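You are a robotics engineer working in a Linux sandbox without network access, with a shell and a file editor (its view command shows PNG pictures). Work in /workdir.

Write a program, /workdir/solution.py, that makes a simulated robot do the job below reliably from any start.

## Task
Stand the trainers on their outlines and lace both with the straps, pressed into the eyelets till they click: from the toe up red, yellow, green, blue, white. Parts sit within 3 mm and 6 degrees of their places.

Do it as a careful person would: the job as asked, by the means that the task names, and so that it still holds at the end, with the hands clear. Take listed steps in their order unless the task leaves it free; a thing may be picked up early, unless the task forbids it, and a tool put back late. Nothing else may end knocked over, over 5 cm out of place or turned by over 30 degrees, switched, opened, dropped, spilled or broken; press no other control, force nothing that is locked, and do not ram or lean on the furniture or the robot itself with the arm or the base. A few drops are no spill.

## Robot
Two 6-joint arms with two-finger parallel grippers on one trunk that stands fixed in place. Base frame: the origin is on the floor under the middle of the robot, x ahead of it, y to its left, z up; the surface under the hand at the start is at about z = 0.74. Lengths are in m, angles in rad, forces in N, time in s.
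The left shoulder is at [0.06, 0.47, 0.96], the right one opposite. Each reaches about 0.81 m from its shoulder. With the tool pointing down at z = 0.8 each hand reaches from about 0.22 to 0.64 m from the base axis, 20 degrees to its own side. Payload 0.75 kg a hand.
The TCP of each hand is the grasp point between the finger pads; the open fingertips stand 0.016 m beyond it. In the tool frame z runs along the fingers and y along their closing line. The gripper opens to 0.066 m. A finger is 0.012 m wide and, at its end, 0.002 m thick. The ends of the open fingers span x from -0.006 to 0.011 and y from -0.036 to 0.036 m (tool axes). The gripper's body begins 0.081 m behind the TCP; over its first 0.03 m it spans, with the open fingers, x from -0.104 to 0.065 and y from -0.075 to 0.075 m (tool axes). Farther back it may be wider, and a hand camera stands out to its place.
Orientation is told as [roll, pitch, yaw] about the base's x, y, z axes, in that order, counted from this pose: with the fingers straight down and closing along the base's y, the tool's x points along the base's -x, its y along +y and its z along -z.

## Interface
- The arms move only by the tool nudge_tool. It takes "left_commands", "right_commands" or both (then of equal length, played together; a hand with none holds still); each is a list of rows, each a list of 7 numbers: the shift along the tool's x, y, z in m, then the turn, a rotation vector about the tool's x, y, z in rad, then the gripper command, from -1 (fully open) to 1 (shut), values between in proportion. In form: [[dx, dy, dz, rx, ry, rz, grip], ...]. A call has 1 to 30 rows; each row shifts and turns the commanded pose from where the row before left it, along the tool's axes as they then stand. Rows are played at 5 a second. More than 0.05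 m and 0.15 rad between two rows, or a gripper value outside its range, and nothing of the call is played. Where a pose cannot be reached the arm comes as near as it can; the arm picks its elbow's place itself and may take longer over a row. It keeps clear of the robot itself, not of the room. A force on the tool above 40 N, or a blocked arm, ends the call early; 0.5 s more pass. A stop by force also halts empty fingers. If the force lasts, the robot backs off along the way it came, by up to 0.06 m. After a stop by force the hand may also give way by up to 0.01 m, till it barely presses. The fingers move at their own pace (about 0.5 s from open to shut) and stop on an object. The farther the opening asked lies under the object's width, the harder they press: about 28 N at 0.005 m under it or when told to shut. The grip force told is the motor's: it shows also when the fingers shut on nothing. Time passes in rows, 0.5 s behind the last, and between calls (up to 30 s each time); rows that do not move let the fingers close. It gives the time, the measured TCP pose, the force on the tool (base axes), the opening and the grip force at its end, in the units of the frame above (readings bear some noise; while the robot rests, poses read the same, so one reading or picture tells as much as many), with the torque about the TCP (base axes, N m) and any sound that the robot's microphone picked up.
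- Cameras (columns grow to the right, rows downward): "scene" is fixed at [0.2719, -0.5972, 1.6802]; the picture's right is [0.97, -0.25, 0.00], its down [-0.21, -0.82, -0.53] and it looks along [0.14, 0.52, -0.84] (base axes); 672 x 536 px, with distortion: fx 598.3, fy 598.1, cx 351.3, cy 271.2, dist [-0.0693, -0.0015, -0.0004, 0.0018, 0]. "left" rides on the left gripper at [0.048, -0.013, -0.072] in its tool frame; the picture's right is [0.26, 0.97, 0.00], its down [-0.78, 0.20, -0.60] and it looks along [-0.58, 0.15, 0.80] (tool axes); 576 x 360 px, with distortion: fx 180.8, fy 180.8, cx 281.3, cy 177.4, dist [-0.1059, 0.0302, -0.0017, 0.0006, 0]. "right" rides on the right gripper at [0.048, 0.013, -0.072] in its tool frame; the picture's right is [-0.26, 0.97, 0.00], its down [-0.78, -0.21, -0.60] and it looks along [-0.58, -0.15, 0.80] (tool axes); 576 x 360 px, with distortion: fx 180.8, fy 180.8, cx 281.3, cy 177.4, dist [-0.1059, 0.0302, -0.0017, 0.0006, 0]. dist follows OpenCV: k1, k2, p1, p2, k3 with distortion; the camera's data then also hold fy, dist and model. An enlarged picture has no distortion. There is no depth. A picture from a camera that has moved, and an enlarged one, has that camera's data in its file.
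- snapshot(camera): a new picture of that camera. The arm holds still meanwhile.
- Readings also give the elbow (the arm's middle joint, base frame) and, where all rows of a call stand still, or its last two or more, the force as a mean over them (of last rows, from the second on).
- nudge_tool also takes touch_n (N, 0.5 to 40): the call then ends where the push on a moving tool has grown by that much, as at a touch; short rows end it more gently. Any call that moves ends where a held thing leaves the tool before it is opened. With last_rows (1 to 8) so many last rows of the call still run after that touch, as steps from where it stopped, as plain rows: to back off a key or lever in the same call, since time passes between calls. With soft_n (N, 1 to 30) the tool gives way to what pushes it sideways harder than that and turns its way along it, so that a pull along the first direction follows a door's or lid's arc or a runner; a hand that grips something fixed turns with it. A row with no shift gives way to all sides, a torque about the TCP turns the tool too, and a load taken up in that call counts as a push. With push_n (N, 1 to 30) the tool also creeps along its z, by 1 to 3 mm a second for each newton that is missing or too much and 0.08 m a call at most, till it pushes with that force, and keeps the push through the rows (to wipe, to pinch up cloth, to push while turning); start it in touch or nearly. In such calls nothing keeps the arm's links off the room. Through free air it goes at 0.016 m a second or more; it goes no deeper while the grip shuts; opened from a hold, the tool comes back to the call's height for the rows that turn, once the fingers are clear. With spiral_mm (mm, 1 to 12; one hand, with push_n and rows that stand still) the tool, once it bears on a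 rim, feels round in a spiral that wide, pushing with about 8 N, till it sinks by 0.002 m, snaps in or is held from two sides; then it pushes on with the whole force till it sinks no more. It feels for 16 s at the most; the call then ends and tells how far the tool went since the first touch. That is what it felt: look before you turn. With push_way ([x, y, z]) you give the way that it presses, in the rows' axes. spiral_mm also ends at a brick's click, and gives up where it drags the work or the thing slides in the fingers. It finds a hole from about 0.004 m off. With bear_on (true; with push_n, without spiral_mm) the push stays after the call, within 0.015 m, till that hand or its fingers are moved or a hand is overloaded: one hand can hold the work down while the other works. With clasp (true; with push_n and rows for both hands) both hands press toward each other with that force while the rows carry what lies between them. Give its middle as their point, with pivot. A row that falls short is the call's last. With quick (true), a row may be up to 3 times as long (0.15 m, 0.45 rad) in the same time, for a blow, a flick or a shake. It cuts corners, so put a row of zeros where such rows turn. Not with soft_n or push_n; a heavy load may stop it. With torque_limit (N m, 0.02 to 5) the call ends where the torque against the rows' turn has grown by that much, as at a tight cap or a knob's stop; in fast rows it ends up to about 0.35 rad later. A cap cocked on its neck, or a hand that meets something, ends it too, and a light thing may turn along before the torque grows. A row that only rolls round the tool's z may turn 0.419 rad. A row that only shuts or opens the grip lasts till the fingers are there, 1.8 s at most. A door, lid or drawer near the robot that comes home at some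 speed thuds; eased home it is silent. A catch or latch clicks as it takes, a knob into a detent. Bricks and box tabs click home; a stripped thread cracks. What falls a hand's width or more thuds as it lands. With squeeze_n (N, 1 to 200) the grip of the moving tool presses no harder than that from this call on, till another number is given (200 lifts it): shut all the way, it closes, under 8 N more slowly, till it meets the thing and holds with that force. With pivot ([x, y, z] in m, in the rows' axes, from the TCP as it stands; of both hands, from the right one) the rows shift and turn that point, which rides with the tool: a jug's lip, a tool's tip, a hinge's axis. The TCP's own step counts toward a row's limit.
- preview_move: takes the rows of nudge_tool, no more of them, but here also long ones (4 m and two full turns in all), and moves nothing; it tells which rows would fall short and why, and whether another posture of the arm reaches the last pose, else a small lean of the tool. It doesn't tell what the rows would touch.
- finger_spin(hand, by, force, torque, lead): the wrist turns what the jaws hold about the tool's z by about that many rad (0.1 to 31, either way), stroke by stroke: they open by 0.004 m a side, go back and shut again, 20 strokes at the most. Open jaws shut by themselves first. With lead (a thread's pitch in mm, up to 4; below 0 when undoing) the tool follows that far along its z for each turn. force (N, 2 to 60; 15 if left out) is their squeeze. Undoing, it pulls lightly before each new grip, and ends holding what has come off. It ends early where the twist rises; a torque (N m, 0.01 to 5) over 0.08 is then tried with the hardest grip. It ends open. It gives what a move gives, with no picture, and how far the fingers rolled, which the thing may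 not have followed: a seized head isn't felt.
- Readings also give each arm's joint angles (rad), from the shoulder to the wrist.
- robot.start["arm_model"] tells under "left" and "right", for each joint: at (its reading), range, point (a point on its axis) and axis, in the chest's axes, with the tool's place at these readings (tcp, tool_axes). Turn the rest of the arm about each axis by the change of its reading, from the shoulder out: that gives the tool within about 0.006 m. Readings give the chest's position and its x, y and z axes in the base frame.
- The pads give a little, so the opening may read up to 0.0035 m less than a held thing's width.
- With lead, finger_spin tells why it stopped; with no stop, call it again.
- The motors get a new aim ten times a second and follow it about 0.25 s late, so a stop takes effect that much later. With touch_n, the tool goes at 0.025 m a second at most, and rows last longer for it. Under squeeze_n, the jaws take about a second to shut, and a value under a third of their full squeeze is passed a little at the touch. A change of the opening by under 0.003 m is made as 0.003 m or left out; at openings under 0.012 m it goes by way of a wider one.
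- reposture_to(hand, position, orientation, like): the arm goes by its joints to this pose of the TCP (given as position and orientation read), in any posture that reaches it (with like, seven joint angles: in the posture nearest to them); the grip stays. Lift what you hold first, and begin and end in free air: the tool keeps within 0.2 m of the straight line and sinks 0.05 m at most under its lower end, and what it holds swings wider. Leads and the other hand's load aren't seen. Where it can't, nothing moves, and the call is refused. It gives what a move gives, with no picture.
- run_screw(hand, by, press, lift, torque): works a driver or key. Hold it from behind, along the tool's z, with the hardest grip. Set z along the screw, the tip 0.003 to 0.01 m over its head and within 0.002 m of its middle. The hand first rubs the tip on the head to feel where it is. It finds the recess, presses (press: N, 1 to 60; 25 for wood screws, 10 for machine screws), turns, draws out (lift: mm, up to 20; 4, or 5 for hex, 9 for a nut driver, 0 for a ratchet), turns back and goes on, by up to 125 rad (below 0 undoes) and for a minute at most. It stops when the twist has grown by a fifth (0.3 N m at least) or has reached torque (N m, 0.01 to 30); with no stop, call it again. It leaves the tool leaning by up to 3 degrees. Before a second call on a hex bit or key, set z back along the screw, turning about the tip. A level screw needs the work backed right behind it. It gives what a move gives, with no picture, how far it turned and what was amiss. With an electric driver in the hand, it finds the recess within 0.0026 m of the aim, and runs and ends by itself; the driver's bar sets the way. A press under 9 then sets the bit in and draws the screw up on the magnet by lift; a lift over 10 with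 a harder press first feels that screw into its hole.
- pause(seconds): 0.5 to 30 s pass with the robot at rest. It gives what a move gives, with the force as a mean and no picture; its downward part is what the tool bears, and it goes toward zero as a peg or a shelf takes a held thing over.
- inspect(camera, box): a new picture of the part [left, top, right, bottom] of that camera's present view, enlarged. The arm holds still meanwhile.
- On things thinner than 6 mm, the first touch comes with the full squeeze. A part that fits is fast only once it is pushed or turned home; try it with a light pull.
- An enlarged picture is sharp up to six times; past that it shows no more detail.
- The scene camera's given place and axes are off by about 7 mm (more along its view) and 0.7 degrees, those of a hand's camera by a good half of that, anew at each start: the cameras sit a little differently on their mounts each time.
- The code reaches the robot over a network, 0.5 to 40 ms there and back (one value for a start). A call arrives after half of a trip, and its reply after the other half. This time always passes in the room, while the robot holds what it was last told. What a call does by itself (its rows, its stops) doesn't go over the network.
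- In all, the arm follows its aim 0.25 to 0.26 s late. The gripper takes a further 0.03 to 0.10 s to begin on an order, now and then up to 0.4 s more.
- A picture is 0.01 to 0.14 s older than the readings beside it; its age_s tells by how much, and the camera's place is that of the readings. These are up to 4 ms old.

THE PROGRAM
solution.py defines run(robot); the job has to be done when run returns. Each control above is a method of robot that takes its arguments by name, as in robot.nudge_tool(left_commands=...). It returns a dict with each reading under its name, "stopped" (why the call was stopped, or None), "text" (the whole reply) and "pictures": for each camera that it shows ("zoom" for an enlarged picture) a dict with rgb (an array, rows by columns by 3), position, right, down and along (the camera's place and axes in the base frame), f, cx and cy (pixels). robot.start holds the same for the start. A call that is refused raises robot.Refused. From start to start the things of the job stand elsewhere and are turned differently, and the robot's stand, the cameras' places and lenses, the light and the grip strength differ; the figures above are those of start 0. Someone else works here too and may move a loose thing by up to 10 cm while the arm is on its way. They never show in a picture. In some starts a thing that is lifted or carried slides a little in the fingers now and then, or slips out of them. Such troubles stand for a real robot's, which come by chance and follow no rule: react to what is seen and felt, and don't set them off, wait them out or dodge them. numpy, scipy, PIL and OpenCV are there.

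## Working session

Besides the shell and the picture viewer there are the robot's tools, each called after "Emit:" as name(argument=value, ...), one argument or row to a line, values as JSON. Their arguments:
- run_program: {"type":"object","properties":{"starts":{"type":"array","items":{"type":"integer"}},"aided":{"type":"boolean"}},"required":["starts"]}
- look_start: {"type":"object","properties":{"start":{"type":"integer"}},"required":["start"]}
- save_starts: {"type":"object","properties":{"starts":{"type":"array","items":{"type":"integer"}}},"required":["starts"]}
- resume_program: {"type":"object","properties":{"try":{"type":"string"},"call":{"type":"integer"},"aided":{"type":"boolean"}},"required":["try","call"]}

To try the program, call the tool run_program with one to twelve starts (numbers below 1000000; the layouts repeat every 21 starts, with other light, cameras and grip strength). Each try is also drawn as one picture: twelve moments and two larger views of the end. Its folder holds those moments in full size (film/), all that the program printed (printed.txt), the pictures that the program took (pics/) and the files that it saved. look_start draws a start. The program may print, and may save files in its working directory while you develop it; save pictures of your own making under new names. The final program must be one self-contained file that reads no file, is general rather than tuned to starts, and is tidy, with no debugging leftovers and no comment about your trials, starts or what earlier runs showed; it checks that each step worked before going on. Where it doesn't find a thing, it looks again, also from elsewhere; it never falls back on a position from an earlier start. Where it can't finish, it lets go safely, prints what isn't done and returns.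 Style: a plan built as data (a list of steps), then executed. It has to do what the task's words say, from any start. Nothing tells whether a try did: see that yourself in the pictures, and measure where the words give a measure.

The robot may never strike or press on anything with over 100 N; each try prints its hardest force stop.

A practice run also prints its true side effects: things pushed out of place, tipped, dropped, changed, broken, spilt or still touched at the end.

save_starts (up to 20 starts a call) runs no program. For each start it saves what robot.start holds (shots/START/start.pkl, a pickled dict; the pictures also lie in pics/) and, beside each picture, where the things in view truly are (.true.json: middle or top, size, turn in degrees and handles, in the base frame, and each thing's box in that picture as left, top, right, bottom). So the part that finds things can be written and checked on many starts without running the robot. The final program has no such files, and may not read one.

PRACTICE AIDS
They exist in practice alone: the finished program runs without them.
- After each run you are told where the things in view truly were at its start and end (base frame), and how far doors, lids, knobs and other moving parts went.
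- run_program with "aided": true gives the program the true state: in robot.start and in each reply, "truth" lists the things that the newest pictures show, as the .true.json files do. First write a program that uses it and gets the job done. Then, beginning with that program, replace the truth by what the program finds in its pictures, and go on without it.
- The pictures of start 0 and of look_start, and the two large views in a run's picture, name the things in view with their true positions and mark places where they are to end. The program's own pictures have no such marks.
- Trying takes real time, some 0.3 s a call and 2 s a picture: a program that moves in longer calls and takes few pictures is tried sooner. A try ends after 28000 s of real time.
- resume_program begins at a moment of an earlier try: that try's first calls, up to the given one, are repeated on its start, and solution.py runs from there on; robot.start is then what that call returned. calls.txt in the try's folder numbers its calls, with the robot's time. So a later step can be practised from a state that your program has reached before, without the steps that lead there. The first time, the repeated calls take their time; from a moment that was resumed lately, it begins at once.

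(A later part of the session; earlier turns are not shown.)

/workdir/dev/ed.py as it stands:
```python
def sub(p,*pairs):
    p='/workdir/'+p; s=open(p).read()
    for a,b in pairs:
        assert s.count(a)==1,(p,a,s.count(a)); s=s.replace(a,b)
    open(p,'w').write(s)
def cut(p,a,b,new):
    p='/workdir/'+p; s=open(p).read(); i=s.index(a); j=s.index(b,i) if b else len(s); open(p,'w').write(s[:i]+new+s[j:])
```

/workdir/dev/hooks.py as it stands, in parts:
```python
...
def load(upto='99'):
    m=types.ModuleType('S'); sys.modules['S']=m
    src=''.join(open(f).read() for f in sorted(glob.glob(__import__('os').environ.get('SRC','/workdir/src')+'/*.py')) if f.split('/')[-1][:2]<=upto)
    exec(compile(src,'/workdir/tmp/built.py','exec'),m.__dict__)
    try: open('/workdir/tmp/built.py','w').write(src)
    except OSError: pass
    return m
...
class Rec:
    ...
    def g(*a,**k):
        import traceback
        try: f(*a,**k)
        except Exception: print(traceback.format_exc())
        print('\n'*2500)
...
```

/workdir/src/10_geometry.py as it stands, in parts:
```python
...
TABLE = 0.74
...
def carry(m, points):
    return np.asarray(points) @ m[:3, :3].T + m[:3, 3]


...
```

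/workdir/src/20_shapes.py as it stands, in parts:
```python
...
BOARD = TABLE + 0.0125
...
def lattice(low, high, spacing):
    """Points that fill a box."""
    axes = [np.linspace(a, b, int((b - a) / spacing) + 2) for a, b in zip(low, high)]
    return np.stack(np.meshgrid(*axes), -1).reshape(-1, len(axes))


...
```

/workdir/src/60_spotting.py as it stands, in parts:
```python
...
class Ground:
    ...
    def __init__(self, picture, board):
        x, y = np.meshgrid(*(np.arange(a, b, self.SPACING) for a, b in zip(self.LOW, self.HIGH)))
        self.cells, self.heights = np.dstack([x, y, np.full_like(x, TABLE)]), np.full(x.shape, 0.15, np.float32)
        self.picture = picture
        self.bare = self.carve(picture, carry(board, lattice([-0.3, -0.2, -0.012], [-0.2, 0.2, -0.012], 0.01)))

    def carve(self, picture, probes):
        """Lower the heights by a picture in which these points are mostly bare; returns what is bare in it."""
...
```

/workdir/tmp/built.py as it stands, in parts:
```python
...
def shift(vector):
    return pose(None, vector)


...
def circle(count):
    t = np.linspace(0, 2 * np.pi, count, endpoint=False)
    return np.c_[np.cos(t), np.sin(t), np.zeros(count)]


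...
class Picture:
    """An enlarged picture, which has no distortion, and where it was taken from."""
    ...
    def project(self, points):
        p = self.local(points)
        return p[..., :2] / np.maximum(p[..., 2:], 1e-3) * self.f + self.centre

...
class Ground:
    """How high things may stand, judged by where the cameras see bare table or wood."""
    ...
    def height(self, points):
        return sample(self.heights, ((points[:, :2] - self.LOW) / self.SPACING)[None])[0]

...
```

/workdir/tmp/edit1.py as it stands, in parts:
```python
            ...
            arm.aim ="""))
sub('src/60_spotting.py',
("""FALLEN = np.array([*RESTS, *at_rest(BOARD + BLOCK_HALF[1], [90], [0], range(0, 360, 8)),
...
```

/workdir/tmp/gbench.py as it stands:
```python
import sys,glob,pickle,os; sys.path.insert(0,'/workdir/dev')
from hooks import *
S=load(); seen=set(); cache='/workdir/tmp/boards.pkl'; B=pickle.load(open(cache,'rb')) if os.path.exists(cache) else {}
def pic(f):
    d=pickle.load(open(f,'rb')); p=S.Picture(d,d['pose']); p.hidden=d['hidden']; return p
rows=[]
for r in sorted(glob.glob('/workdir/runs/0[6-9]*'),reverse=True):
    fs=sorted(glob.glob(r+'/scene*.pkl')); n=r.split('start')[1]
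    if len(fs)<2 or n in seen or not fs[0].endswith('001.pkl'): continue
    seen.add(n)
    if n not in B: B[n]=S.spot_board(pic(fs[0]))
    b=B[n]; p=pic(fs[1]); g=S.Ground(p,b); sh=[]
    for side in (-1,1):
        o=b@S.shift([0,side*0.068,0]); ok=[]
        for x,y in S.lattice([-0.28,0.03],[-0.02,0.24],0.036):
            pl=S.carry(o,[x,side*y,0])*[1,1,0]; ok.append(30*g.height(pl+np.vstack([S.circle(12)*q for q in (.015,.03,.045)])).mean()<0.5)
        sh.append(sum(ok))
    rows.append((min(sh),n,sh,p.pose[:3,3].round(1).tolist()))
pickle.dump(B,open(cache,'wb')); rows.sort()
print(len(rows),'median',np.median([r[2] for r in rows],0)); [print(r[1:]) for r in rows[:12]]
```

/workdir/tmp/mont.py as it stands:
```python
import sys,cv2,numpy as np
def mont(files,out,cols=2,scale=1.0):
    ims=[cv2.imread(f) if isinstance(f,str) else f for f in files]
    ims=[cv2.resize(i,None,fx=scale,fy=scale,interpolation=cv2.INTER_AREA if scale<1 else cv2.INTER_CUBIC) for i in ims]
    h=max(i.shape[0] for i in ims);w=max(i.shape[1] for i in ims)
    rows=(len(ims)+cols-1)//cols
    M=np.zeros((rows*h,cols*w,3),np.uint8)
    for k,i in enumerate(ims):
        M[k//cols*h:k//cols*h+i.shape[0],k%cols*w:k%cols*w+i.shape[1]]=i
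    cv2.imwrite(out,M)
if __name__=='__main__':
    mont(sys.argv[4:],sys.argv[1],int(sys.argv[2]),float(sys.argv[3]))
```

```bash
cd /workdir; cat src/90_main.py; cat tmp/gview.py; cat dev/e6.py; sed -n 1,60p src/30_vision.py
```

```text
# ----------------------------------------------------------------- the job

class Cell:
    """The robot and what it knows of the table; its public methods are the steps of the plan."""

    def __init__(self, robot):
        self.robot = robot
        self.arms = {name: Arm(robot, name) for name in SIDES}
        self.trainers = {"left": Trainer(self, self.arms["right"]),
                         "right": Trainer(self, self.arms["left"])}
        self.straps = {(side, colour): Strap(self.trainers[side], colour) for side in SIDES for colour in COLOURS}
        self.scene = self.board = self.ground = None

    def park(self, but=None):
        """Draw the arms back from the table."""
        for _ in range(5):
            moves = [(arm, arm.way_to(arm.parked)) for arm in self.arms.values()
                     if arm is not but and gap(arm.tip, arm.parked) > 0.05]
            if not moves:
                return
            together(*moves)
        raise Failed("an arm could not be drawn back")

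    def survey(self, afresh=True):
        """Look the table over with the scene camera."""
        if afresh or self.scene is None:
            self.park()
            scene = survey(self.robot)
            if self.board is None:
                self.board = spot_board(scene)
            if self.board is None:
                raise Failed("the board was not seen")
            self.scene, self.ground = scene, Ground(scene, self.board)
        return self.scene

    def calibrate(self):
        """Learn where the hands' cameras sit."""
        for y in (0.3, 0.15, 0.36, 0.22):
            unknown = [arm for arm in self.arms.values() if not arm.calibrated]
            for arm in unknown:
                arm.set_opening(FULL_OPENING)
            if unknown:
                together(*[(arm, arm.way_to(frame(-Z, Y, [0.25, arm.side * y, 0.95]))) for arm in unknown])
            for arm in unknown:
                arm.calibrated = find_fingers(arm)
        if not all(arm.calibrated for arm in self.arms.values()):
            raise Failed("the fingertips were not seen")

    def trainer(self, side):
        """A trainer, with the other arm out of the way."""
        self.park(but=self.trainers[side].arm)
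        return self.trainers[side]

    def measure(self, side):
        self.trainer(side).measure()

    def stand(self, side):
        self.trainer(side).stand()

    @property
    def pops(self):
        return sum(arm.pops for arm in self.arms.values())

    def has_popped(self):
        """Whether, by the sounds heard, fewer straps are fast than have been laced."""
        return sum(trainer.arm.clicks - len(trainer.laced) for trainer in self.trainers.values()) < 0

    def missing(self, side):
        """The colours that were laced into a trainer but are not seen there."""
        trainer = self.trainer(side)
        if trainer.laced and not trainer.view():
            raise Failed(f"the {trainer.name} cannot be viewed")
        return [colour for colour in COLOURS if colour in trainer.laced and not self.straps[side, colour].is_seated()]

    def mend(self, side):
        """Lace again what is seen to have come out of a trainer; after a pop that leaves no sign, press each strap."""
        trainer, missing, pops = self.trainers[side], self.missing(side), self.pops
        for colour in missing + [colour for colour in trainer.laced[::-1] if colour not in missing]:
            if self.pops == pops and (colour in missing or self.has_popped()):
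                trainer.laced.remove(colour)
                self.straps[side, colour].lace()

    def recover(self, side):
        """Mend the trainers, this one first, till that is done without a further pop."""
        for _ in range(8):
            pops = self.pops
            for suspect in sorted(SIDES, key=lambda other: other != side):
                if self.pops == pops and self.has_popped():
                    self.mend(suspect)
            if self.pops == pops:
                for trainer in self.trainers.values():
                    trainer.arm.clicks = len(trainer.laced)
                return
        raise Failed("straps keep popping out")

    def lace(self, side, colour):
        """Lace a trainer up to this colour, from the toe; what pops out meanwhile comes first."""
        for _ in range(8):
            self.recover(side)
            due = [each for each in COLOURS[:COLOURS.index(colour) + 1] if each not in self.trainer(side).laced]
            if not due:
                return
            self.straps[side, due[0]].lace()
        raise Failed("straps keep popping out")

    def inspect(self, side):
        """See that a trainer is on its outline with all its straps in."""
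        trainer = self.trainers[side]
        self.lace(side, COLOURS[-1])
        if self.missing(side):
            self.mend(side)
            raise Failed(f"not all straps are seen in the eyelets of the {trainer.name}")
        if not trainer.is_home():
            raise Failed(f"the {trainer.name} has left its outline")


SIDES = ("left", "right")
PLAN = [
    ("calibrate",),
    ("survey",),
    *[(action, side) for side in SIDES for action in ("measure", "stand")],
    ("survey",),
    *[("lace", side, colour) for colour in COLOURS for side in SIDES],
    *[("inspect", side) for side in SIDES],
]
ATTEMPTS = 3


def attempt(action, *arguments):
    """Call an action; None if it has worked, else what went wrong."""
    try:
        action(*arguments)
    except Exception as error:
        return str(error) or type(error).__name__
    return None


def carry_out(cell, action, *arguments):
    """Do one step of the plan, letting go after each failure; None if it has worked, else what went wrong."""
    for _ in range(ATTEMPTS):
        problem = attempt(getattr(cell, action), *arguments)
        if problem is None:
            break
        for arm in cell.arms.values():
            attempt(arm.let_go)
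    return problem


def run(robot):
    cell, given_up = Cell(robot), set()
    for task in PLAN:
        concerned = set(task[1:2] or SIDES)
        problem = "an earlier step failed" if concerned <= given_up else carry_out(cell, *task)
        if problem:
            given_up |= concerned
            print("Not done:", " ".join(task), "-", problem)
    problem = carry_out(cell, "park")
    if problem:
        print("Not done: park -", problem)
    elif not given_up:
        print("Both trainers stand on their outlines and are laced.")
import sys,glob,pickle; sys.path.insert(0,'/workdir/dev')
import e6; from e6 import *
c,k=pickle.load(open(glob.glob(f'/workdir/runs/{sys.argv[1]}/ck{sys.argv[2]}*')[0],'rb'))
g=c.ground; h=g.heights; import cv2
im=cv2.applyColorMap(np.uint8(h/0.15*255),cv2.COLORMAP_JET)
im=cv2.resize(im[30:260,20:170][::-1],None,fx=2.5,fy=2.5,interpolation=cv2.INTER_NEAREST); H=im.shape[0]
sc=g.picture.rgb[...,::-1].copy(); sc[g.bare==0]//=2; sc[...,2][g.bare==0]+=60; sc=cv2.resize(sc,(int(sc.shape[1]*H/sc.shape[0]),H),interpolation=cv2.INTER_AREA)
cv2.imwrite('/workdir/tmp/m.png',np.hstack([im,sc])); print(g.picture.pose[:3,3])
import sys,os,copy,ctypes; sys.path.insert(0,'/workdir/dev'); ctypes.CDLL('libc.so.6').mallopt(-3,1<<20)
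from hooks import *; from tracer import *
S=load(); instrument_straps(S,*instrument(S))
S.Picture.__getstate__=lambda p:dict(p.__dict__,layers={})
def attach(c,robot):
    c.robot=robot
    for a in c.arms.values(): a.robot=robot
def checkpoint(c,k,task=()):
    robot=c.robot; r=robot.pause(seconds=0.5)
    attach(c,None); pickle.dump((c,k),open(f'ck{k:02d}_call{robot.k}_t{r["t"]:.2f}.pkl','wb')); attach(c,robot)
    print('== checkpoint',k,'call',robot.k,'t',r['t'],*task,flush=True); return r['t']
class Stop(BaseException): pass
def attempt(f,*a):
    import traceback
    try: f(*a)
    except S.Failed as e: print('ATTEMPT FAILED',e); return str(e)
    except Exception as e: print('ATTEMPT Error',traceback.format_exc()[-900:]); return repr(e)
S.attempt=attempt
note=S.Arm.note
def capped(a,r):
    note(a,r)
    if r['t']>LIMIT[0]: raise Stop
S.Arm.note=capped; LIMIT=[1e9]
def resume(robot):
    if robot.start['t']==0: return S.Cell(Rec(robot)),0
    fs=sorted(glob.glob(f'/workdir/runs/*_start{os.getcwd().split("start")[-1]}/ck*_t*.pkl'),key=lambda f:(round(abs(float(f.split('_t')[-1][:-4])-robot.start['t']),2),f))
    print('resuming from',fs[0],robot.start['t']); c,k=pickle.load(open(fs[0],'rb')); attach(c,Rec(robot)); c.robot.k=int(fs[0].split('call')[1].split('_')[0])
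    return c,k
@guarded
def run(robot,upto=99,step_limit=600):
    c,k=resume(robot); t=robot.start['t']
    try:
        for i,task in enumerate(S.PLAN[:upto]):
            if i<k: continue
            LIMIT[0]=t+step_limit; problem=S.carry_out(c,*task)
            if problem:
                print('STEP FAILED',task,problem)
                if task[0]!='inspect': break
            t=checkpoint(c,i+1,task)
    except Stop: print('STEP FAILED: too long',task)
    LIMIT[0]=1e9; c.survey(); import resource; u=resource.getrusage(0); print('RSS MB',u.ru_maxrss//1024,'cpu',u.ru_utime)
# ------------------------------------------------------------------ vision

def blur(image, sigma):
    return cv2.GaussianBlur(image, (0, 0), sigma)


def is_wood(r, g, b):
    """1 where the logarithms of the channels have the hue of wood, else 0."""
    return np.float32((abs(r - b - 0.8) < 0.4) & (abs(g - (r + b) / 2 - 0.06) < 0.1))


def camera_pose(data):
    u, _, v = np.linalg.svd(np.c_[data["right"], data["down"], data["along"]])
    return pose(u @ v, data["position"])


class Picture:
    """An enlarged picture, which has no distortion, and where it was taken from."""

    def __init__(self, data, where, joints=None):
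        self.rgb = data["rgb"]
        self.f = data["f"]
        self.centre = np.array([data["cx"], data["cy"]])
        self.size = np.array(self.rgb.shape[1::-1])
        self.pose = where
        self.joints = joints
        self.hidden = np.zeros(self.rgb.shape[:2], np.uint8)
        self.layers = {}
        self.evens_out_light = True

    def local(self, points):
        return (np.asarray(points) - self.pose[:3, 3]) @ self.pose[:3, :3]

    def project(self, points):
        p = self.local(points)
        return p[..., :2] / np.maximum(p[..., 2:], 1e-3) * self.f + self.centre

    def on_level(self, uv, height):
        """Where the rays through these pixels meet the level at this height."""
        xy = (np.asarray(uv, float) - self.centre) / self.f
        rays = np.c_[xy, np.ones(len(xy))] @ self.pose[:3, :3].T
        return self.pose[:3, 3] + rays * ((height - self.pose[2, 3]) / rays[:, 2])[:, None]

    def pixels_per_metre(self, point):
        return self.f / self.local(point)[2]

    def shows(self, uv):
        inside = (uv > 2).all(-1) & (uv < self.size - 3).all(-1)
        i = np.clip(uv, 0, self.size - 1).astype(int)
        return inside & (self.hidden[i[..., 1], i[..., 0]] == 0)

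    def sees(self, mask, points):
        """Whether each of a grid of points falls on a mask."""
        uv = self.project(points).astype(np.float32)
        return cv2.remap(mask, uv[..., 0], uv[..., 1], cv2.INTER_NEAREST) > 0

    def hide(self, solid, where, margin=3):
        grown = cv2.dilate(solid.mask(self, where), np.ones((2 * margin + 1,) * 2, np.uint8))
        self.hidden = self.hidden | grown
```

```bash
cd /workdir; python3 tmp/gbench.py; python3 - <<'E'
import sys; sys.path.insert(0,'dev')
from ed import *
sub('src/60_spotting.py',("""        self.bare = self.carve(picture, carry(board, lattice([-0.3, -0.2, -0.012], [-0.2, 0.2, -0.012], 0.01)))
""","""        around = lattice([-0.3, -0.3, TABLE - BOARD], [0.15, 0.3, TABLE - BOARD], 0.01)
        self.bare = self.carve(picture, carry(board, around[(around[:, 0] < -0.19) | (abs(around[:, 1]) > 0.16)]))
"""))
E
grep -n "^TABLE\|BOARD" src/10_geometry.py src/20_shapes.py | head; python3 tmp/gbench.py
```

```text
53 median [46. 45.]
('143', [np.int64(0), np.int64(12)], [-0.3, -1.7, 2.1])
('97', [np.int64(7), np.int64(0)], [0.1, -0.8, 1.4])
('1010', [np.int64(12), np.int64(1)], [-0.4, -1.0, 2.0])
('51', [np.int64(39), np.int64(6)], [-0.1, -0.7, 1.8])
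('98', [np.int64(8), np.int64(38)], [-0.5, -1.0, 2.0])
('32', [np.int64(40), np.int64(12)], [-0.4, -1.8, 2.0])
('150', [np.int64(15), np.int64(42)], [-0.3, -0.7, 1.7])
('101', [np.int64(18), np.int64(46)], [-0.4, -1.0, 2.1])
('58', [np.int64(27), np.int64(46)], [-0.3, -0.8, 2.2])
('63', [np.int64(29), np.int64(47)], [-0.3, -0.9, 2.2])
('152', [np.int64(33), np.int64(46)], [0.1, -0.4, 1.6])
('134', [np.int64(48), np.int64(38)], [0.3, -0.9, 1.4])
src/10_geometry.py:19:TABLE = 0.74
src/20_shapes.py:20:BOARD = TABLE + 0.0125
53 median [46. 45.]
('98', [np.int64(0), np.int64(16)], [-0.5, -1.0, 2.0])
('51', [np.int64(39), np.int64(6)], [-0.1, -0.7, 1.8])
('1010', [np.int64(10), np.int64(40)], [-0.4, -1.0, 2.0])
('32', [np.int64(40), np.int64(12)], [-0.4, -1.8, 2.0])
('150', [np.int64(14), np.int64(13)], [-0.3, -0.7, 1.7])
('101', [np.int64(18), np.int64(46)], [-0.4, -1.0, 2.1])
('143', [np.int64(43), np.int64(18)], [-0.3, -1.7, 2.1])
('97', [np.int64(25), np.int64(37)], [0.1, -0.8, 1.4])
('58', [np.int64(27), np.int64(46)], [-0.3, -0.8, 2.2])
('63', [np.int64(29), np.int64(47)], [-0.3, -0.9, 2.2])
('152', [np.int64(33), np.int64(46)], [0.1, -0.4, 1.6])
('89', [np.int64(33), np.int64(41)], [-0.1, 0.6, 1.9])
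```

```bash
cd /workdir; cat > tmp/gmulti.py <<'E'
import sys,glob,pickle,os,cv2; sys.path.insert(0,'/workdir/dev')
from hooks import *
S=load(); B=pickle.load(open('/workdir/tmp/boards.pkl','rb'))
def pic(f):
    d=pickle.load(open(f,'rb')); p=S.Picture(d,d['pose']); p.hidden=d['hidden']; return p
ims=[]
for n in sys.argv[1:]:
    for r in sorted(glob.glob(f'/workdir/runs/0[6-9]*_start{n}'),reverse=True):
        fs=sorted(glob.glob(r+'/scene*.pkl'))
        if len(fs)>=2 and fs[0].endswith('001.pkl'): break
    p=pic(fs[1]); b=B[n]; g=S.Ground(p,b)
    sc=p.rgb[...,::-1].copy(); sc[g.bare==0]//=2; sc[...,2][g.bare==0]+=60
    for side in (-1,1):
        o=b@S.shift([0,side*0.068,0])
        for x,y in S.lattice([-0.28,0.03],[-0.02,0.24],0.036):
            pl=S.carry(o,[x,side*y,0])*[1,1,0]; ok=30*g.height(pl+np.vstack([S.circle(12)*q for q in (.015,.03,.045)])).mean()<0.5
            u=p.project(pl+[0,0,0.74]); cv2.circle(sc,tuple(int(v) for v in u),5,(0,255,0) if ok else (255,0,0),-1)
    sc=cv2.resize(sc,(520,int(520*sc.shape[0]/sc.shape[1])),interpolation=cv2.INTER_AREA); o=np.zeros((420,520,3),np.uint8); o[:min(420,len(sc))]=sc[:420]
    cv2.putText(o,n,(5,20),0,0.7,(0,255,255),2); ims.append(o)
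while len(ims)%3: ims.append(ims[0]*0)
cv2.imwrite('/workdir/tmp/m.png',np.vstack([np.hstack(ims[i:i+3]) for i in range(0,len(ims),3)]))
E
python3 tmp/gmulti.py 98 51 1010 32 150 101
```

```text
(no output)
```

View /workdir/tmp/m.png

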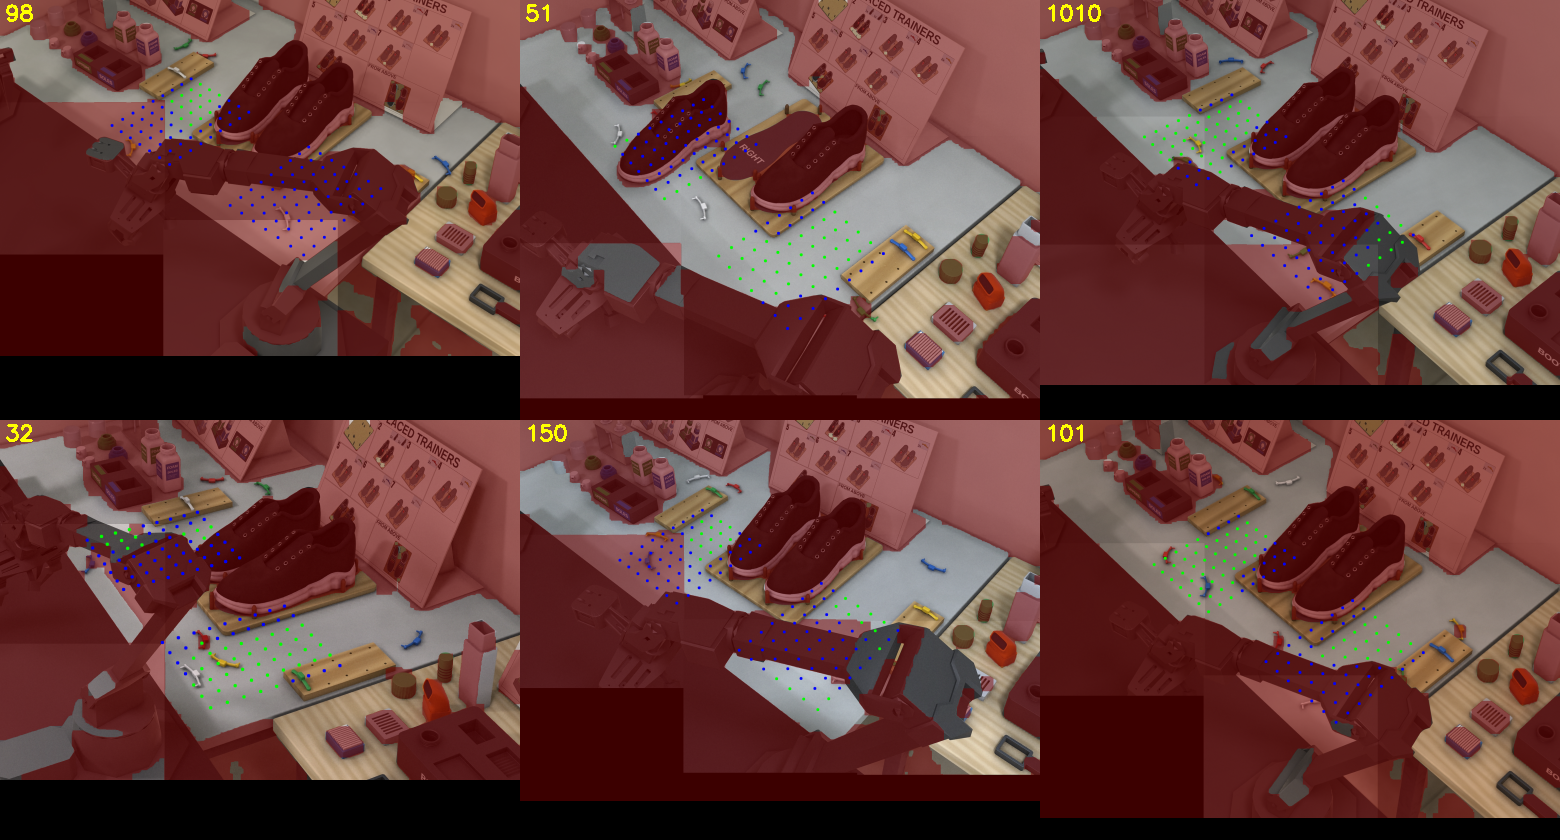

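```bash
cd /workdir; cat src/40_arm.py
```

```text
# -------------------------------------------------------------------- arms

MOVING_JOINTS = [0, 1, 3, 4, 5, 6]
AT_REST = np.diag([-1.0, 1, -1])
SCATTER = np.array([1.0, 1.8, 3.0, 3.5, 3.0, 3.5]) * 1e-3
STIFFNESS = np.array([150.0, 205, 205, 45, 50, 10])
ROOM = np.array([0.2, 0.1, 0.55, 0.3, 0.25, 0.25])
ROW_SHIFT, ROW_TURN, MOST_ROWS = 0.048, 0.145, 30


class Arm:
    """One arm: its kinematics, its calibration and what it was last told.

    Poses are true poses of the tip.  The joints' readings are off by constant
    angles, which are learned from pictures; they also trail their aim by a
    sag plus friction, which is learned from every free move.
    """

    def __init__(self, robot, name):
        self.robot, self.name = robot, name
        self.side = 1 if name == "left" else -1
        start = robot.start
        model = start["arm_model"][name]
        points = np.array(model["point"]) + start["chest position"]
        self.shoulder = points[1]
        ends = [points[1], points[3], points[5], np.add(model["tcp"], start["chest position"])]
        self.links = np.linalg.norm(np.diff(ends, axis=0), axis=1)
        upper = points[3] - points[1]
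        self.crank = np.arctan2(np.hypot(*upper[:2]), upper[2]) - model["at"][1]
        self.limits = np.array(model["range"])[MOVING_JOINTS].T + [[0.004], [-0.004]]
        self.limits[0, 2] = self.crank + 0.1
        self.limits[0, 4] = 0.1
        self.offsets, self.calibrated, self.clicks, self.pops = np.zeros(6), False, 0, 0
        self.parked = self.tip_at(np.array([-1.85 * self.side, -0.6, 2.35, 0, 0.95, 0]))
        self.note(start)
        self.aim = self.joints.copy()
        self.grip = -1.0
        self.lens = start["pictures"][name]
        self.mount = inverse(self.tip) @ camera_pose(self.lens)
        self.lag = np.array([[0, -8, 0, 0, 0, 0], [3, 17, 9, 6, 5, 5]]).T * 1e-3
        self.lag_doubt = np.array([np.diag([s, s / 2]) ** 2 for s in self.lag[:, 1]])

    def tool(self, q):
        turn = rot(Z * q[0])
        forearm = turn @ rot(Y * (q[1] + q[2]))
        hand = forearm @ rot(Z * q[3]) @ rot(Y * q[4]) @ rot(Z * q[5])
        ways = np.c_[turn @ rot(Y * (q[1] + self.crank))[:, 2], forearm[:, 2], hand[:, 2]]
        return pose(hand, self.shoulder + ways @ self.links)

    def solve(self, tool, least_bend=0.0):
        """Joint angles for a pose of the tool; the arm stretches toward what is too far."""
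        upper, fore, hand = self.links
        wrist = tool[:3, 3] - hand * tool[:3, 2] - self.shoulder
        bend = np.arccos(np.clip((wrist @ wrist - upper ** 2 - fore ** 2) / (2 * upper * fore), -1, np.cos(least_bend)))
        lean = (np.arctan2(np.hypot(*wrist[:2]), wrist[2])
                - np.arctan2(fore * np.sin(bend), upper + fore * np.cos(bend)))
        waist = np.arctan2(wrist[1], wrist[0])
        r = (rot(Z * waist) @ rot(Y * (lean + bend))).T @ tool[:3, :3]
        return np.array([waist, lean - self.crank, bend + self.crank, np.arctan2(r[1, 2], r[0, 2]),
                         np.arccos(np.clip(r[2, 2], -1, 1)), np.arctan2(r[2, 1], -r[2, 0])])

    def tip_at(self, joints):
        return self.tool(joints + self.offsets) @ TIP

    @property
    def tip(self):
        return self.tip_at(self.joints)

    def joints_for(self, tip):
        return self.solve(tip @ inverse(TIP)) - self.offsets

    def strain(self, tip):
        """How near a pose brings the joints to the ends of their ranges; infinite if beyond."""
        q = self.joints_for(tip)
        room = np.minimum(q - self.limits[0], self.limits[1] - q) / ROOM
        return (np.maximum(1 - room, 0) ** 2).sum() if room.min() > 0 else np.inf

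    def reaches(self, tip):
        return self.strain(tip) < np.inf

    def note(self, reply):
        turn = Rotation.from_euler("xyz", reply[self.name + "_orientation"]).as_matrix()
        self.joints = self.solve(pose(turn @ AT_REST, reply[self.name + "_position"]))
        self.opening = reply[self.name + "_gripper_width"]
        self.force = np.array(reply[self.name + "_contact_force"])
        heard = str(reply.get("heard"))
        self.pops += heard.count("pop")
        self.clicks += heard.count("snap") - heard.count("pop")
        self.reply = reply

    def set_opening(self, opening):
        """Choose the opening that the next rows ask for."""
        self.grip = float(np.clip(1 - 2 * opening / FULL_OPENING, -1, 1))

    def rows_to(self, aims):
        """Rows that lead the commanded pose through these joint angles."""
        rows, last = [], self.aim
        for aim in aims:
            six = between(self.tool(last), self.tool(aim))
            parts = max(np.linalg.norm(six[:3]) / ROW_SHIFT, np.linalg.norm(six[3:]) / ROW_TURN)
            if parts > 1:
                self.aim, before = last, self.aim
                rows += self.rows_to(np.linspace(last, aim, int(parts) + 2)[1:])
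                self.aim = before
            else:
                rows.append([*map(float, six), self.grip])
            last = aim
        return rows

    def play(self, aims, **options):
        """Send the arm through these aims and return the last reply."""
        rows = self.rows_to(aims)
        for first in range(0, len(rows), MOST_ROWS):
            reply = self.robot.nudge_tool(
                **{self.name + "_commands": rows[first:first + MOST_ROWS]}, **options)
            self.note(reply)
            if self.has_lost_aim():
                self.regain_aim()
                return dict(reply, stopped="a pose was out of reach")
            if reply["stopped"]:
                self.aim = self.joints
                return reply
        self.aim = np.array(aims[-1])
        return reply

    def has_lost_aim(self):
        """Whether a row has fallen short, or the elbow has gone through the straight position."""
        return "out of reach" in self.reply["text"] or self.reply[self.name + "_joint angles"][3] < self.crank - 0.02

    def regain_aim(self):
        """Name the commanded pose anew: just above the hand, with the elbow bent."""
        self.aim = self.joints
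        aim = self.solve(shift(Z * 0.02) @ self.tool(self.joints), 0.5)
        above = self.tool(aim)
        try:
            self.note(self.robot.reposture_to(
                hand=self.name, position=above[:3, 3].tolist(), like=np.insert(aim, 2, 0).tolist(),
                orientation=Rotation.from_matrix(above[:3, :3] @ AT_REST).as_euler("xyz").tolist()))
        except self.robot.Refused:
            return
        self.aim = aim

    def follow(self, path, rest=0, learn=True, **options):
        """Move the joints along a path, leading each by as much as it trails."""
        start, last, aims = self.joints, self.joints, []
        for q in path:
            way = np.where(abs(q - last) * len(path) > [4e-4, 4e-4, 6e-4, 3e-3, 1e-3, 3e-3],
                           np.sign(q - last), 0)
            aims.append(np.clip(q + self.lag[:, 0] + way * self.lag[:, 1], *self.limits))
            pace, last = abs(q - last), q
        reply = self.play(aims + aims[-1:] * rest, **options)
        if learn and not reply["stopped"]:
            self.learn_lag(way, pace * 0.5 ** rest, self.joints - start, path[-1] - start)
        return reply

    def learn_lag(self, way, pace, moved, wanted):
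        travel = np.linalg.norm(moved)
        for j in range(6):
            size = self.lag[j, 1]
            self.lag_doubt[j] += np.diag([0.12 + min(travel, 1) * 0.6, 0.06 + min(travel, 1) * 0.2]) ** 2 * size ** 2
            if way[j]:
                trail = self.aim[j] - self.joints[j]
                if abs(wanted[j]) > 1e-3 and moved[j] / wanted[j] < 0.25:
                    trail += way[j] * 0.12 * size
                h = np.array([1, way[j]])
                gain = self.lag_doubt[j] @ h / (h @ self.lag_doubt[j] @ h + (SCATTER[j] + 0.1 * pace[j]) ** 2)
                self.lag[j] += gain * (trail - h @ self.lag[j])
                self.lag_doubt[j] -= np.outer(gain, h @ self.lag_doubt[j])
                self.lag[j, 1] = np.clip(self.lag[j, 1], 1.5e-3, 0.03)

    def line(self, target, stride=0.03, start=None):
        """Joint angles along the straight way to a pose."""
        start = self.tip if start is None else start
        six = between(start, target)
        count = int(max(np.linalg.norm(six[:3]) / stride, np.linalg.norm(six[3:]) / 0.13)) + 1
        return [self.joints_for(start @ step(six * k / count)) for k in range(1, count + 1)]

    def swing(self, target, start=None):
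        """Joint angles along the way to a pose on which all joints turn evenly."""
        first = self.joints if start is None else self.joints_for(start)
        last = self.joints_for(target)
        marks = [self.tool(q) for q in np.linspace(first, last, 9)]
        count = max(max(gap(a, b) / 0.042, angle(a, b) / 0.135) for a, b in zip(marks, marks[1:]))
        return list(np.linspace(first, last, int(8 * count) + 2)[1:])

    def move(self, *targets, stride=0.03, rest=1, **options):
        """Go straight through these poses."""
        path, start = [], self.tip
        for target in targets:
            if not self.reaches(target):
                raise Failed(f"the {self.name} arm cannot reach there")
            path += self.line(target, stride, start)
            start = target
        return self.follow(path, rest, **options)

    def raised(self, tip):
        """The pose straight above this one at which the hand clears all that stands."""
        lowest = min(carry(tip, HAND)[:, 2].min(), tip[2, 3])
        return shift(Z * max(CLEAR - lowest, 0)) @ tip

    def way_to(self, target):
        """Joint angles along the way up, across and down to a pose; in between, the elbow stays bent."""
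        up, over = self.raised(self.tip), self.raised(target)
        path = self.line(up, 0.04) if gap(up, self.tip) > 0.005 else []
        path += path[-1:] + [self.joints_for(self.raised(self.tip_at(q))) for q in self.swing(over, up)]
        if gap(over, target) > 0.005:
            path += path[-1:] + self.line(target, 0.035, over)
        path = np.clip(path, *self.limits)
        for k, q in enumerate(path):
            least = min(self.crank + 0.35, self.joints[2] + 0.06 * (k + 1), path[-1, 2] + 0.06 * (len(path) - k - 1))
            if q[2] < least:
                q[:] = self.solve(self.tool(q), least - self.crank)
        return list(np.clip(path, *self.limits))

    def is_free(self, target, *further):
        """Whether the way to a pose, and on through further ones, keeps clear of the robot itself."""
        way = self.way_to(target)
        tools = [self.tool(q) for q in (self.aim, *way[::-max(len(way) // 8, 1)][::-1],
                                        *map(self.joints_for, further))]
        rows = [[*map(float, between(a, b)), self.grip] for a, b in zip(tools, tools[1:])]
        return "fall short" not in self.robot.preview_move(**{self.name + "_commands": rows})["text"]

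    def travel(self, target):
        """Go up, across and down to a pose; near full stretch, friction alone may stop a move."""
        if not self.reaches(target):
            raise Failed(f"the {self.name} arm cannot reach there")
        for _ in range(5):
            start = self.tip
            away = (target - start)[:3, 3]
            near = angle(start, target) < 0.3 and (np.linalg.norm(away) < 0.06 or np.hypot(*away[:2]) < 0.015)
            stopped = self.follow(self.line(target) if near else self.way_to(target), rest=1)["stopped"]
            if not stopped or "held thing" in stopped:
                return
            if gap(start, self.tip) < 2 * MM:
                break
        raise Failed("a move was stopped: " + stopped)

    def ease(self, way, stride):
        """Move by a shift while in touch with something; how far the tip has come along it."""
        start = self.tip
        self.follow(self.line(shift(way) @ start, stride), rest=1, learn=False)
        return unit(way) @ (self.tip - start)[:3, 3]

    def rest(self):
        """Stay where the hand is, without pressing on anything."""
        self.play([self.joints + self.lag[:, 0]])

    def release(self):
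        """Open the fingers a little and draw them back."""
        self.rest()
        self.work_fingers(max(self.opening, 0.012) + 0.009)
        self.ease(-0.025 * self.tip[:3, 2], 0.008)

    def holds(self):
        return self.grip == 1 and self.opening > MM

    def let_go(self):
        """Lower whatever the fingers hold till it rests, and release it."""
        if self.grip == 1:
            for _ in range(25 if self.holds() else 0):
                if self.ease(-0.012 * Z, 0.006) < 0.004:
                    break
            self.release()

    def leads_for(self, force, joints):
        """By how much the aims must lead the joints for the tip to push with a force."""
        here = self.tip_at(joints)[:3, 3]
        levers = np.array([self.tip_at(joints + d)[:3, 3] - here for d in np.eye(6) * 1e-4]) / 1e-4
        return levers @ force / STIFFNESS

    def shove(self, way):
        """Push harder and harder, short of the arm's stop, till what the tip bears on gives a little."""
        aim, start, force = self.aim, self.tip, 8.0
        for _ in range(10):
            if self.play([aim + self.leads_for(way * force, self.joints)] * 2)["stopped"]:
                force *= 0.8
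            else:
                self.note(self.robot.pause(seconds=0.5 + force / 8))
                force = min(force + np.clip(0.6 * (35 - np.linalg.norm(self.force)), -6, 7), 36)
            if gap(self.tip, start) > 0.006:
                break
        self.rest()

    def work_fingers(self, opening):
        """Open or shut without moving; the jolt of a finger's first touch may halt them."""
        self.set_opening(opening)
        for _ in range(3):
            if not self.play([self.aim])["stopped"]:
                return

    def view(self, point, tilt, azimuth, distance, roll=0.0, lead=17 * DEG):
        """Bring the camera to see a point along a slanted way, by lead clear of the tool's axis."""
        for more in np.arange(0, 50, 5) * DEG:
            way = downward(tilt + more, azimuth)
            turn = frame(way, heading(azimuth + 90 * DEG + roll), point)[:3, :3] @ rot(Y * lead)
            view = pose(turn, point - way * distance - turn @ self.mount[:3, 3])
            view = shift(way * gap(view, self.raised(view)) / way[2]) @ view
            if self.strain(view) < 0.3 and self.is_free(view):
                self.travel(view)
                return True
        return False

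    def look(self, points, margin=0.01):
        """An enlarged picture of these points from the hand's camera."""
        data = enlarge(self.robot, self.name, self.lens, self.tip @ self.mount, points, margin)
        picture = Picture(data, self.tip @ self.mount, self.joints)
        picture.hide(finger_solid(self.opening, 0.045), self.tip)
        return picture


def enlarge(robot, camera, lens, where, points, margin):
    """The camera's data and enlarged picture for a box round these points."""
    local = carry(inverse(where), np.reshape(points, (-1, 3)))
    local = np.vstack([local + margin * d for d in (X, -X, Y, -Y)])
    local[:, 2] = np.maximum(local[:, 2], np.linalg.norm(local[:, :2], axis=1) / 2)
    matrix = np.array([[lens["f"], 0, lens["cx"]], [0, lens.get("fy", lens["f"]), lens["cy"]], [0, 0, 1]])
    uv = cv2.projectPoints(local, np.zeros(3), np.zeros(3), matrix,
                           np.asarray(lens.get("dist", np.zeros(5)), float))[0].reshape(-1, 2)
    size = np.array(lens["rgb"].shape[1::-1])
    low, high = np.clip(uv.min(0), 0, size), np.clip(uv.max(0), 0, size)
    half = size / 2 * np.clip(((high - low) / size).max(), 1 / 6, 1)
    middle = np.clip((low + high) / 2, half, size - half)
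    box = [int(round(v)) for v in (*(middle - half), *(middle + half))]
    return robot.inspect(camera=camera, box=box)["pictures"]["zoom"]


def survey(robot):
    """The workspace as the scene camera shows it, pieced together from enlarged pictures."""
    lens = robot.start["pictures"]["scene"]
    where, tile = camera_pose(lens), np.array(lens["rgb"].shape[1::-1])
    f = np.linalg.norm(where[:3, 3] - WORKSPACE.mean(0)) / (0.7 * MM)
    local = carry(inverse(where), lattice(*WORKSPACE, 0.02))
    uv = local[:, :2] / local[:, 2:] * f
    low, size = uv.min(0), np.ptp(uv, axis=0).astype(int)
    rgb, hidden = np.zeros((*size[::-1], 3), np.uint8), np.ones(size[::-1], np.uint8)
    part = size / np.ceil(size / (0.97 * tile))
    for corner in np.unique(np.minimum((uv - low) // part, np.round(size / part) - 1), axis=0):
        edges = (low + part * (corner + lattice([-0.05] * 2, [1.05] * 2, 2))) / f
        data = enlarge(robot, "scene", lens, where, carry(where, np.c_[edges, np.ones(4)]), 0)
        zoom = f / data["f"]
        warp = np.c_[np.eye(2) * zoom, -low - zoom * np.array([data["cx"], data["cy"]])]
        covered = cv2.warpAffine(np.full(tile[::-1], 255, np.uint8), warp, size) == 255
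        rgb[covered], hidden[covered] = cv2.warpAffine(data["rgb"], warp, size)[covered], 0
    picture = Picture(dict(rgb=rgb, f=f, cx=-low[0], cy=-low[1]), where)
    picture.hidden = hidden
    return picture


def together(*moves):
    """Lead both arms through their paths at once; each move is (arm, path)."""
    plans = {arm: [q + arm.lag[:, 0] for q in path] for arm, path in moves}
    rows = {arm: arm.rows_to(aims) for arm, aims in plans.items()}
    count = max(map(len, rows.values())) + 2
    for arm in rows:
        rows[arm] += [[0.0] * 6 + [arm.grip]] * (count - len(rows[arm]))
    for first in range(0, count, MOST_ROWS):
        reply = arm.robot.nudge_tool(**{arm.name + "_commands": rows[arm][first:first + MOST_ROWS]
                                        for arm in rows})
        for arm in rows:
            arm.note(reply)
            reply = dict(reply, heard=None)
            arm.aim = arm.joints if reply["stopped"] else plans[arm][-1]
        if any(arm.has_lost_aim() for arm in rows):
            for arm in rows:
                arm.regain_aim()
            return
        if reply["stopped"]:
            return
```

```bash
cd /workdir; sed -n 440,520p src/80_strap.py; sed -n 1,60p src/60_spotting.py; grep -n "SURROUNDINGS =" src/*.py; cat dev/tracer.py | head -70
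```

```text
        start, clicks = self.arm.tip, self.clicks
        self.arm.ease(Z * 0.008 + aside, 0.004)
        off = self.measure()
        if off is not None and self.eyelets_seen:
            fast = off[2] < (3 if self.clicks > 0 else 0.7) * MM
        else:
            fast = self.clicks > 0
        if fast:
            self.arm.ease(-Z * (max((self.arm.tip - start)[2, 3], 0) + MM), 0.004)
            if self.measure() is not None and not self.eyelets_seen and self.clicks >= clicks:
                self.trainer.pose = self.trainer_under(self.pose)
        return fast and self.clicks >= clicks

    def secure(self):
        """Try the pressed strap and let go; False, with the strap drawn out, if it is not fast.

        The last strap also serves to draw the trainer into the middle of its outline.
        """
        trainer, aside = self.trainer, np.zeros(3)
        for _ in range(4):
            if not self.withstands_pull(aside):
                self.arm.ease(Z * 0.008, 0.004)
                return False
            if len(trainer.laced) < len(COLOURS) - 1 or np.linalg.norm(trainer.way_home()) < 1.3 * MM:
                break
            aside = 0.5 * aside + trainer.way_home()
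        self.arm.release()
        return True

    def thread(self):
        """Lower the pins into the eyelets and press the strap home; False if that did not work.

        A strap that already stands in them counts as fast unless it is seen or heard to come out.
        """
        self.clicks_before = self.arm.clicks
        if self.is_at_seat(self.pose):
            self.press(24)
            self.clicks_before = self.arm.clicks - 1
            if self.secure():
                return True
        self.eyelets_missing, self.clicks_before = True, self.arm.clicks
        if self.lead_to(12, 26, self.arm.travel) is None:
            return False
        for force in (20, 22, 24, 24, 28):
            if not self.line_up() or self.clicks < 0:
                return False
            if self.eyelets_seen:
                self.clicks_before = self.arm.clicks
            off = self.lead_to(0, -1.5, stride=0.003, learn=False)
            if off is None:
                return False
            threaded = np.hypot(*off[:2]) < 2.6 * MM and off[2] < 4 * MM and abs(off[3]) < 8 * DEG
            self.press(force if threaded else 0)
            if self.secure():
                return True
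        return False

    def lace(self):
        """Take the strap, set it into its eyelets and press it home; it is laid aside if another one pops out."""
        known = False
        for _ in range(14):
            if not known:
                self.find()
            taken = self.take()
            if taken and self.is_fit_to_lace() and self.thread():
                self.trainer.laced.append(self.colour)
                return
            known = False
            if taken and self.arm.holds():
                known = self.put_aside()
                if self.eyelets_missing:
                    self.eyelets_missing = known = False
                    self.trainer.stand()
            if self.arm.grip == 1:
                self.arm.release()
            if self.cell.has_popped():
                return
        raise Failed(f"the {self.name} is not laced")


# --------------------------------------------------------- the table's top

def at_rest(height, rolls, pitches, yaws):
    """Poses of a strap whose block is at a height, for all these angles in degrees."""
    return [flat(0, 0, height, yaw * DEG) @ pose(rot(Y * pitch * DEG) @ rot(X * roll * DEG)) @ shift(-BLOCK)
            for roll in rolls for pitch in pitches for yaw in yaws]


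LYING = pose(rot(X * 90 * DEG), Z * (TABLE + BLOCK_HALF[1]))
RESTS = np.array(at_rest(LYING[2, 3], [90], [0], range(0, 360, 8))
                 + at_rest(RACK + BLOCK[2], [0], [0], np.arange(0, 180, 7.5)))
FALLEN = np.array([*RESTS, *at_rest(BOARD + BLOCK_HALF[1], [90], [0], range(0, 360, 8)),
                   *at_rest(TABLE + BLOCK_HALF[2], [180], [0], range(0, 180, 8)),
                   *at_rest(TABLE + 0.012, [90], [-18, 18], range(0, 360, 12)),
                   *at_rest(RACK + 0.02, [0], [25], range(0, 360, 12)),
                   *at_rest(RACK + 0.027, [0], [45, 65], range(0, 360, 12))])
TUMBLED = np.array([rest for height in (0.04, 0.065, 0.09, 0.11, 0.13) for rest in at_rest(
    TABLE + height, (0, 45, 90, 135, 180), (-25, 0, 25), range(0, 360, 15))])
SURROUNDINGS = np.vstack([circle(24) * radius for radius in (0.025, 0.045)])


def square(size):
    return np.ones((int(size) | 1,) * 2, np.uint8)


def is_lying(strap):
    return abs(strap[..., 2, 1]) > 0.7


def colour_at(picture, uv):
    levels = {colour: sample(picture.layer(colour), uv[None])[0, 0] for colour in COLOURS}
    levels["white"] = 0.2
    return max(levels, key=levels.get)


def ridges(picture, colour, width):
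    """The picture's things of a colour that are narrower than so many pixels."""
    return cv2.morphologyEx(picture.layer(colour), cv2.MORPH_TOPHAT, square(width)) * (picture.hidden == 0)


def specks(picture, colour, scale):
    """The pixels at which something of this colour and about a block's size stands out."""
    relief = ridges(picture, colour, 0.022 * scale) / 0.2
    if colour == "white":
        layer = picture.layer(colour)
        usual = cv2.medianBlur(np.uint8(255 * np.clip(layer, 0, 1)), min(int(0.03 * scale) | 1, 199))
        relief = np.clip(layer - np.float32(usual) / 255, 0, 0.2 * relief) / 0.07
    heat = blur(cv2.morphologyEx(np.minimum(relief, 2), cv2.MORPH_OPEN, square(3.5 * MM * scale)), 3 * MM * scale)
    return np.argwhere((heat == cv2.dilate(heat, square(0.014 * scale))) & (heat > 0.5))[:, ::-1]


def spot_straps(picture, colour, near, radius, rests):
    """For each thin thing of this colour near a point: a score and the likeliest poses at rest."""
    white = colour == "white"
    scale = picture.f / max(picture.local(near)[2], 0.05)
    peaks = specks(picture, colour, scale)
    peaks = peaks[np.linalg.norm((picture.on_level(peaks, near[2]) - near)[:, :2], axis=1) < radius]
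    relief = blur(ridges(picture, colour, (0.007 if white else 0.022) * scale), 0.4 * MM * scale)
    full = 0.02 + (0.27 * picture.layer(colour) if white else 0.55 * relief)
    middles = np.array([lump.mean(0) for lump in STRAPS[colour].lumps])
src/60_spotting.py:19:SURROUNDINGS = np.vstack([circle(24) * radius for radius in (0.025, 0.045)])
"""wrap the program's functions to log and draw what they do"""
from hooks import *
def instrument(S,save=True):
    T=[0.0]
    def wrap(owner,name,after):
        f=getattr(owner,name)
        def g(*a,**k):
            try: r=f(*a,**k)
            except S.Failed as e: print(f'{T[0]:.0f}s',name,'FAILED',e); raise
            try: m=after(r,*a,**k)
            except Exception as e: m='(tracer: %r)'%e
            if m: print(f'{T[0]:.0f}s',name,m,flush=True)
            return r
        setattr(owner,name,g)
    def note(r,a,reply):
        T[0]=reply['t']
        if reply.get('stopped') or reply.get('heard'): return f"{a.name} {reply.get('heard','')} {(reply['stopped'] or '')[:90]} F {a.force}"
    wrap(S.Arm,'note',note)
    LOG=[]
    def fol(r,a,path,*x,**k):
        LOG.append((a.name,np.array(path),a.aim.copy(),a.joints.copy(),a.lag.copy(),x,k,a.opening)); 
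        if save and len(LOG)%10==0: pickle.dump(LOG,open('moves.pkl','wb'))
    wrap(S.Arm,'follow',fol)
    def ov(p,items,name):
        if save: overlay(S,p,items,f'{T[0]:03.0f}s_{name}')
    wrap(S,'find_fingers',lambda r,a:f'{a.name} {r} {(a.mount[:3,3]*1e3).round(1)}')
    def sv(r,robot):
        if save: N[0]+=1; cv2.imwrite(f'o{N[0]:03d}_scene.jpg',r.rgb[...,::-1]); pickle.dump(dict(rgb=r.rgb,f=r.f,cx=r.centre[0],cy=r.centre[1],pose=r.pose,hidden=r.hidden),open(f'scene{N[0]:03d}.pkl','wb'))
    wrap(S,'survey',sv)
    wrap(S,'spot_board',lambda r,p:'None' if r is None else f'{r[:2,3]} {np.degrees(S.yaw_of(r)):.1f}')
    wrap(S,'fit_eyelets',lambda r,p,e,*a,**k:ov(p,[(e,r.pose)],f'eye{r.support*100:.0f}_{r.count}'))
    def lo(r,a,O,Tt):
        if not Tt: ov(O[-1].picture,[(S.Outline(a.side>0),O[-1].pose)],'outline')
        else: return f'{np.degrees(a.offsets).round(1)} {r[:3,3]} {np.degrees(S.yaw_of(r)):.1f} n={len(O)}'
    wrap(S,'learn_offsets',lo)
    wrap(S.Trainer,'find',lambda r,t:six(S,t.place,t.pose))
    wrap(S.Trainer,'take',lambda r,t:f'{r} w{t.arm.opening} {t.arm.reply[t.arm.name+"_finger_force"]}N '+six(S,t.pose@t.grasp,t.arm.tip))
    wrap(S.Trainer,'carry_to',lambda r,t,w,*a,**k:f'{r} z{(w[2,3]-t.place[2,3])*1e3:.0f} '+six(S,w,t.pose)+' grip '+six(S,t.pose@t.grasp,t.arm.tip))
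    return wrap,ov

def gname(S,g):
    z=g.held[:3,2]; y=g.held[:3,1]
    kind='poke' if g in S.POKES else 'fork' if g in S.FORKS else 'pin' if g.width<.003 else 'band' if g.width<.004 else 'ends' if abs(y[0])>.9 else 'hgt' if abs(y[2])>.9 else 'wid'
    return f"{'L' if g.laces else 'S'}-{kind} slant{np.degrees(np.arctan2(-z[1],-z[2])):.0f} lean{np.degrees(np.arcsin(z[0])):.0f} flip{np.sign(y.sum()):.0f} askew{np.degrees(S.angle(g.held,g.tip)):.0f}"
def where(S,p): return f'{p[:3,3].round(3)} yaw{np.degrees(S.yaw_of(p)):.0f} up{p[:3,2].round(2)}'
def instrument_straps(S,wrap,ov):
    last={'g':S.GRASPS['red'][0]}
    init=S.Fit.__init__
    def finit(f,picture,shape,stuff,*a,**k):
        init(f,picture,shape,stuff,*a,**k)
        if stuff in S.COLOURS:
            if last.get('fit') is None or last['fit'].picture is not picture or f.support>=last['fit'].support: last['fit']=f
    S.Fit.__init__=finit
    def show(s,name):
        f=last.pop('fit',None)
        if f is None: return 'nofit'
        h=f.picture.hidden; f.picture.hidden=0*h
        ov(f.picture,[(s.solid,f.pose)],f'{s.colour}_{name}{f.support*100:.0f}'); f.picture.hidden=h
        return f'sup {f.support:.2f}/{f.count}'
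    wrap(S.Strap,'scene_hints',lambda r,s,a:(last.pop('fit',0),f'{s.name} {[list(p[:2].round(3)) for p in r[:4]]}'.replace('np.float64',''))[1])
    wrap(S,'has_ends',lambda r,*a:None if r else 'False')
    wrap(S.Strap,'confirm',lambda r,s,p,g:f'{r} {show(s,"seek")} '+where(S,s.pose if r else g[0]))
    wrap(S.Strap,'seek_near',lambda r,s,p,*a:None if r else f'False {p.round(3)}')
    pinch=S.Strap.close_in
    def pin(s,g,o):
        last['g']=g; k=s.kerbs.intrusion(S.carry(s.pose@g.tip,S.FINGER_ENDS[g.width]))*1e3 if s.kerbs and g.width else -99
        print(f'   grasp {gname(S,g)} trouble {s.trouble(s.pose@g.tip):.2f} kerb {k:.1f} jams {s.jams}'); return pinch(s,g,o)
    S.Strap.close_in=pin
    wrap(S.Arm,'shove',lambda r,a,w:f'{w.round(2)} F{a.force}')
    wrap(S.Strap,'track',lambda r,s:f'{r} {show(s,"track")} '+six(S,s.pose@last["g"].tip,s.arm.tip))
```

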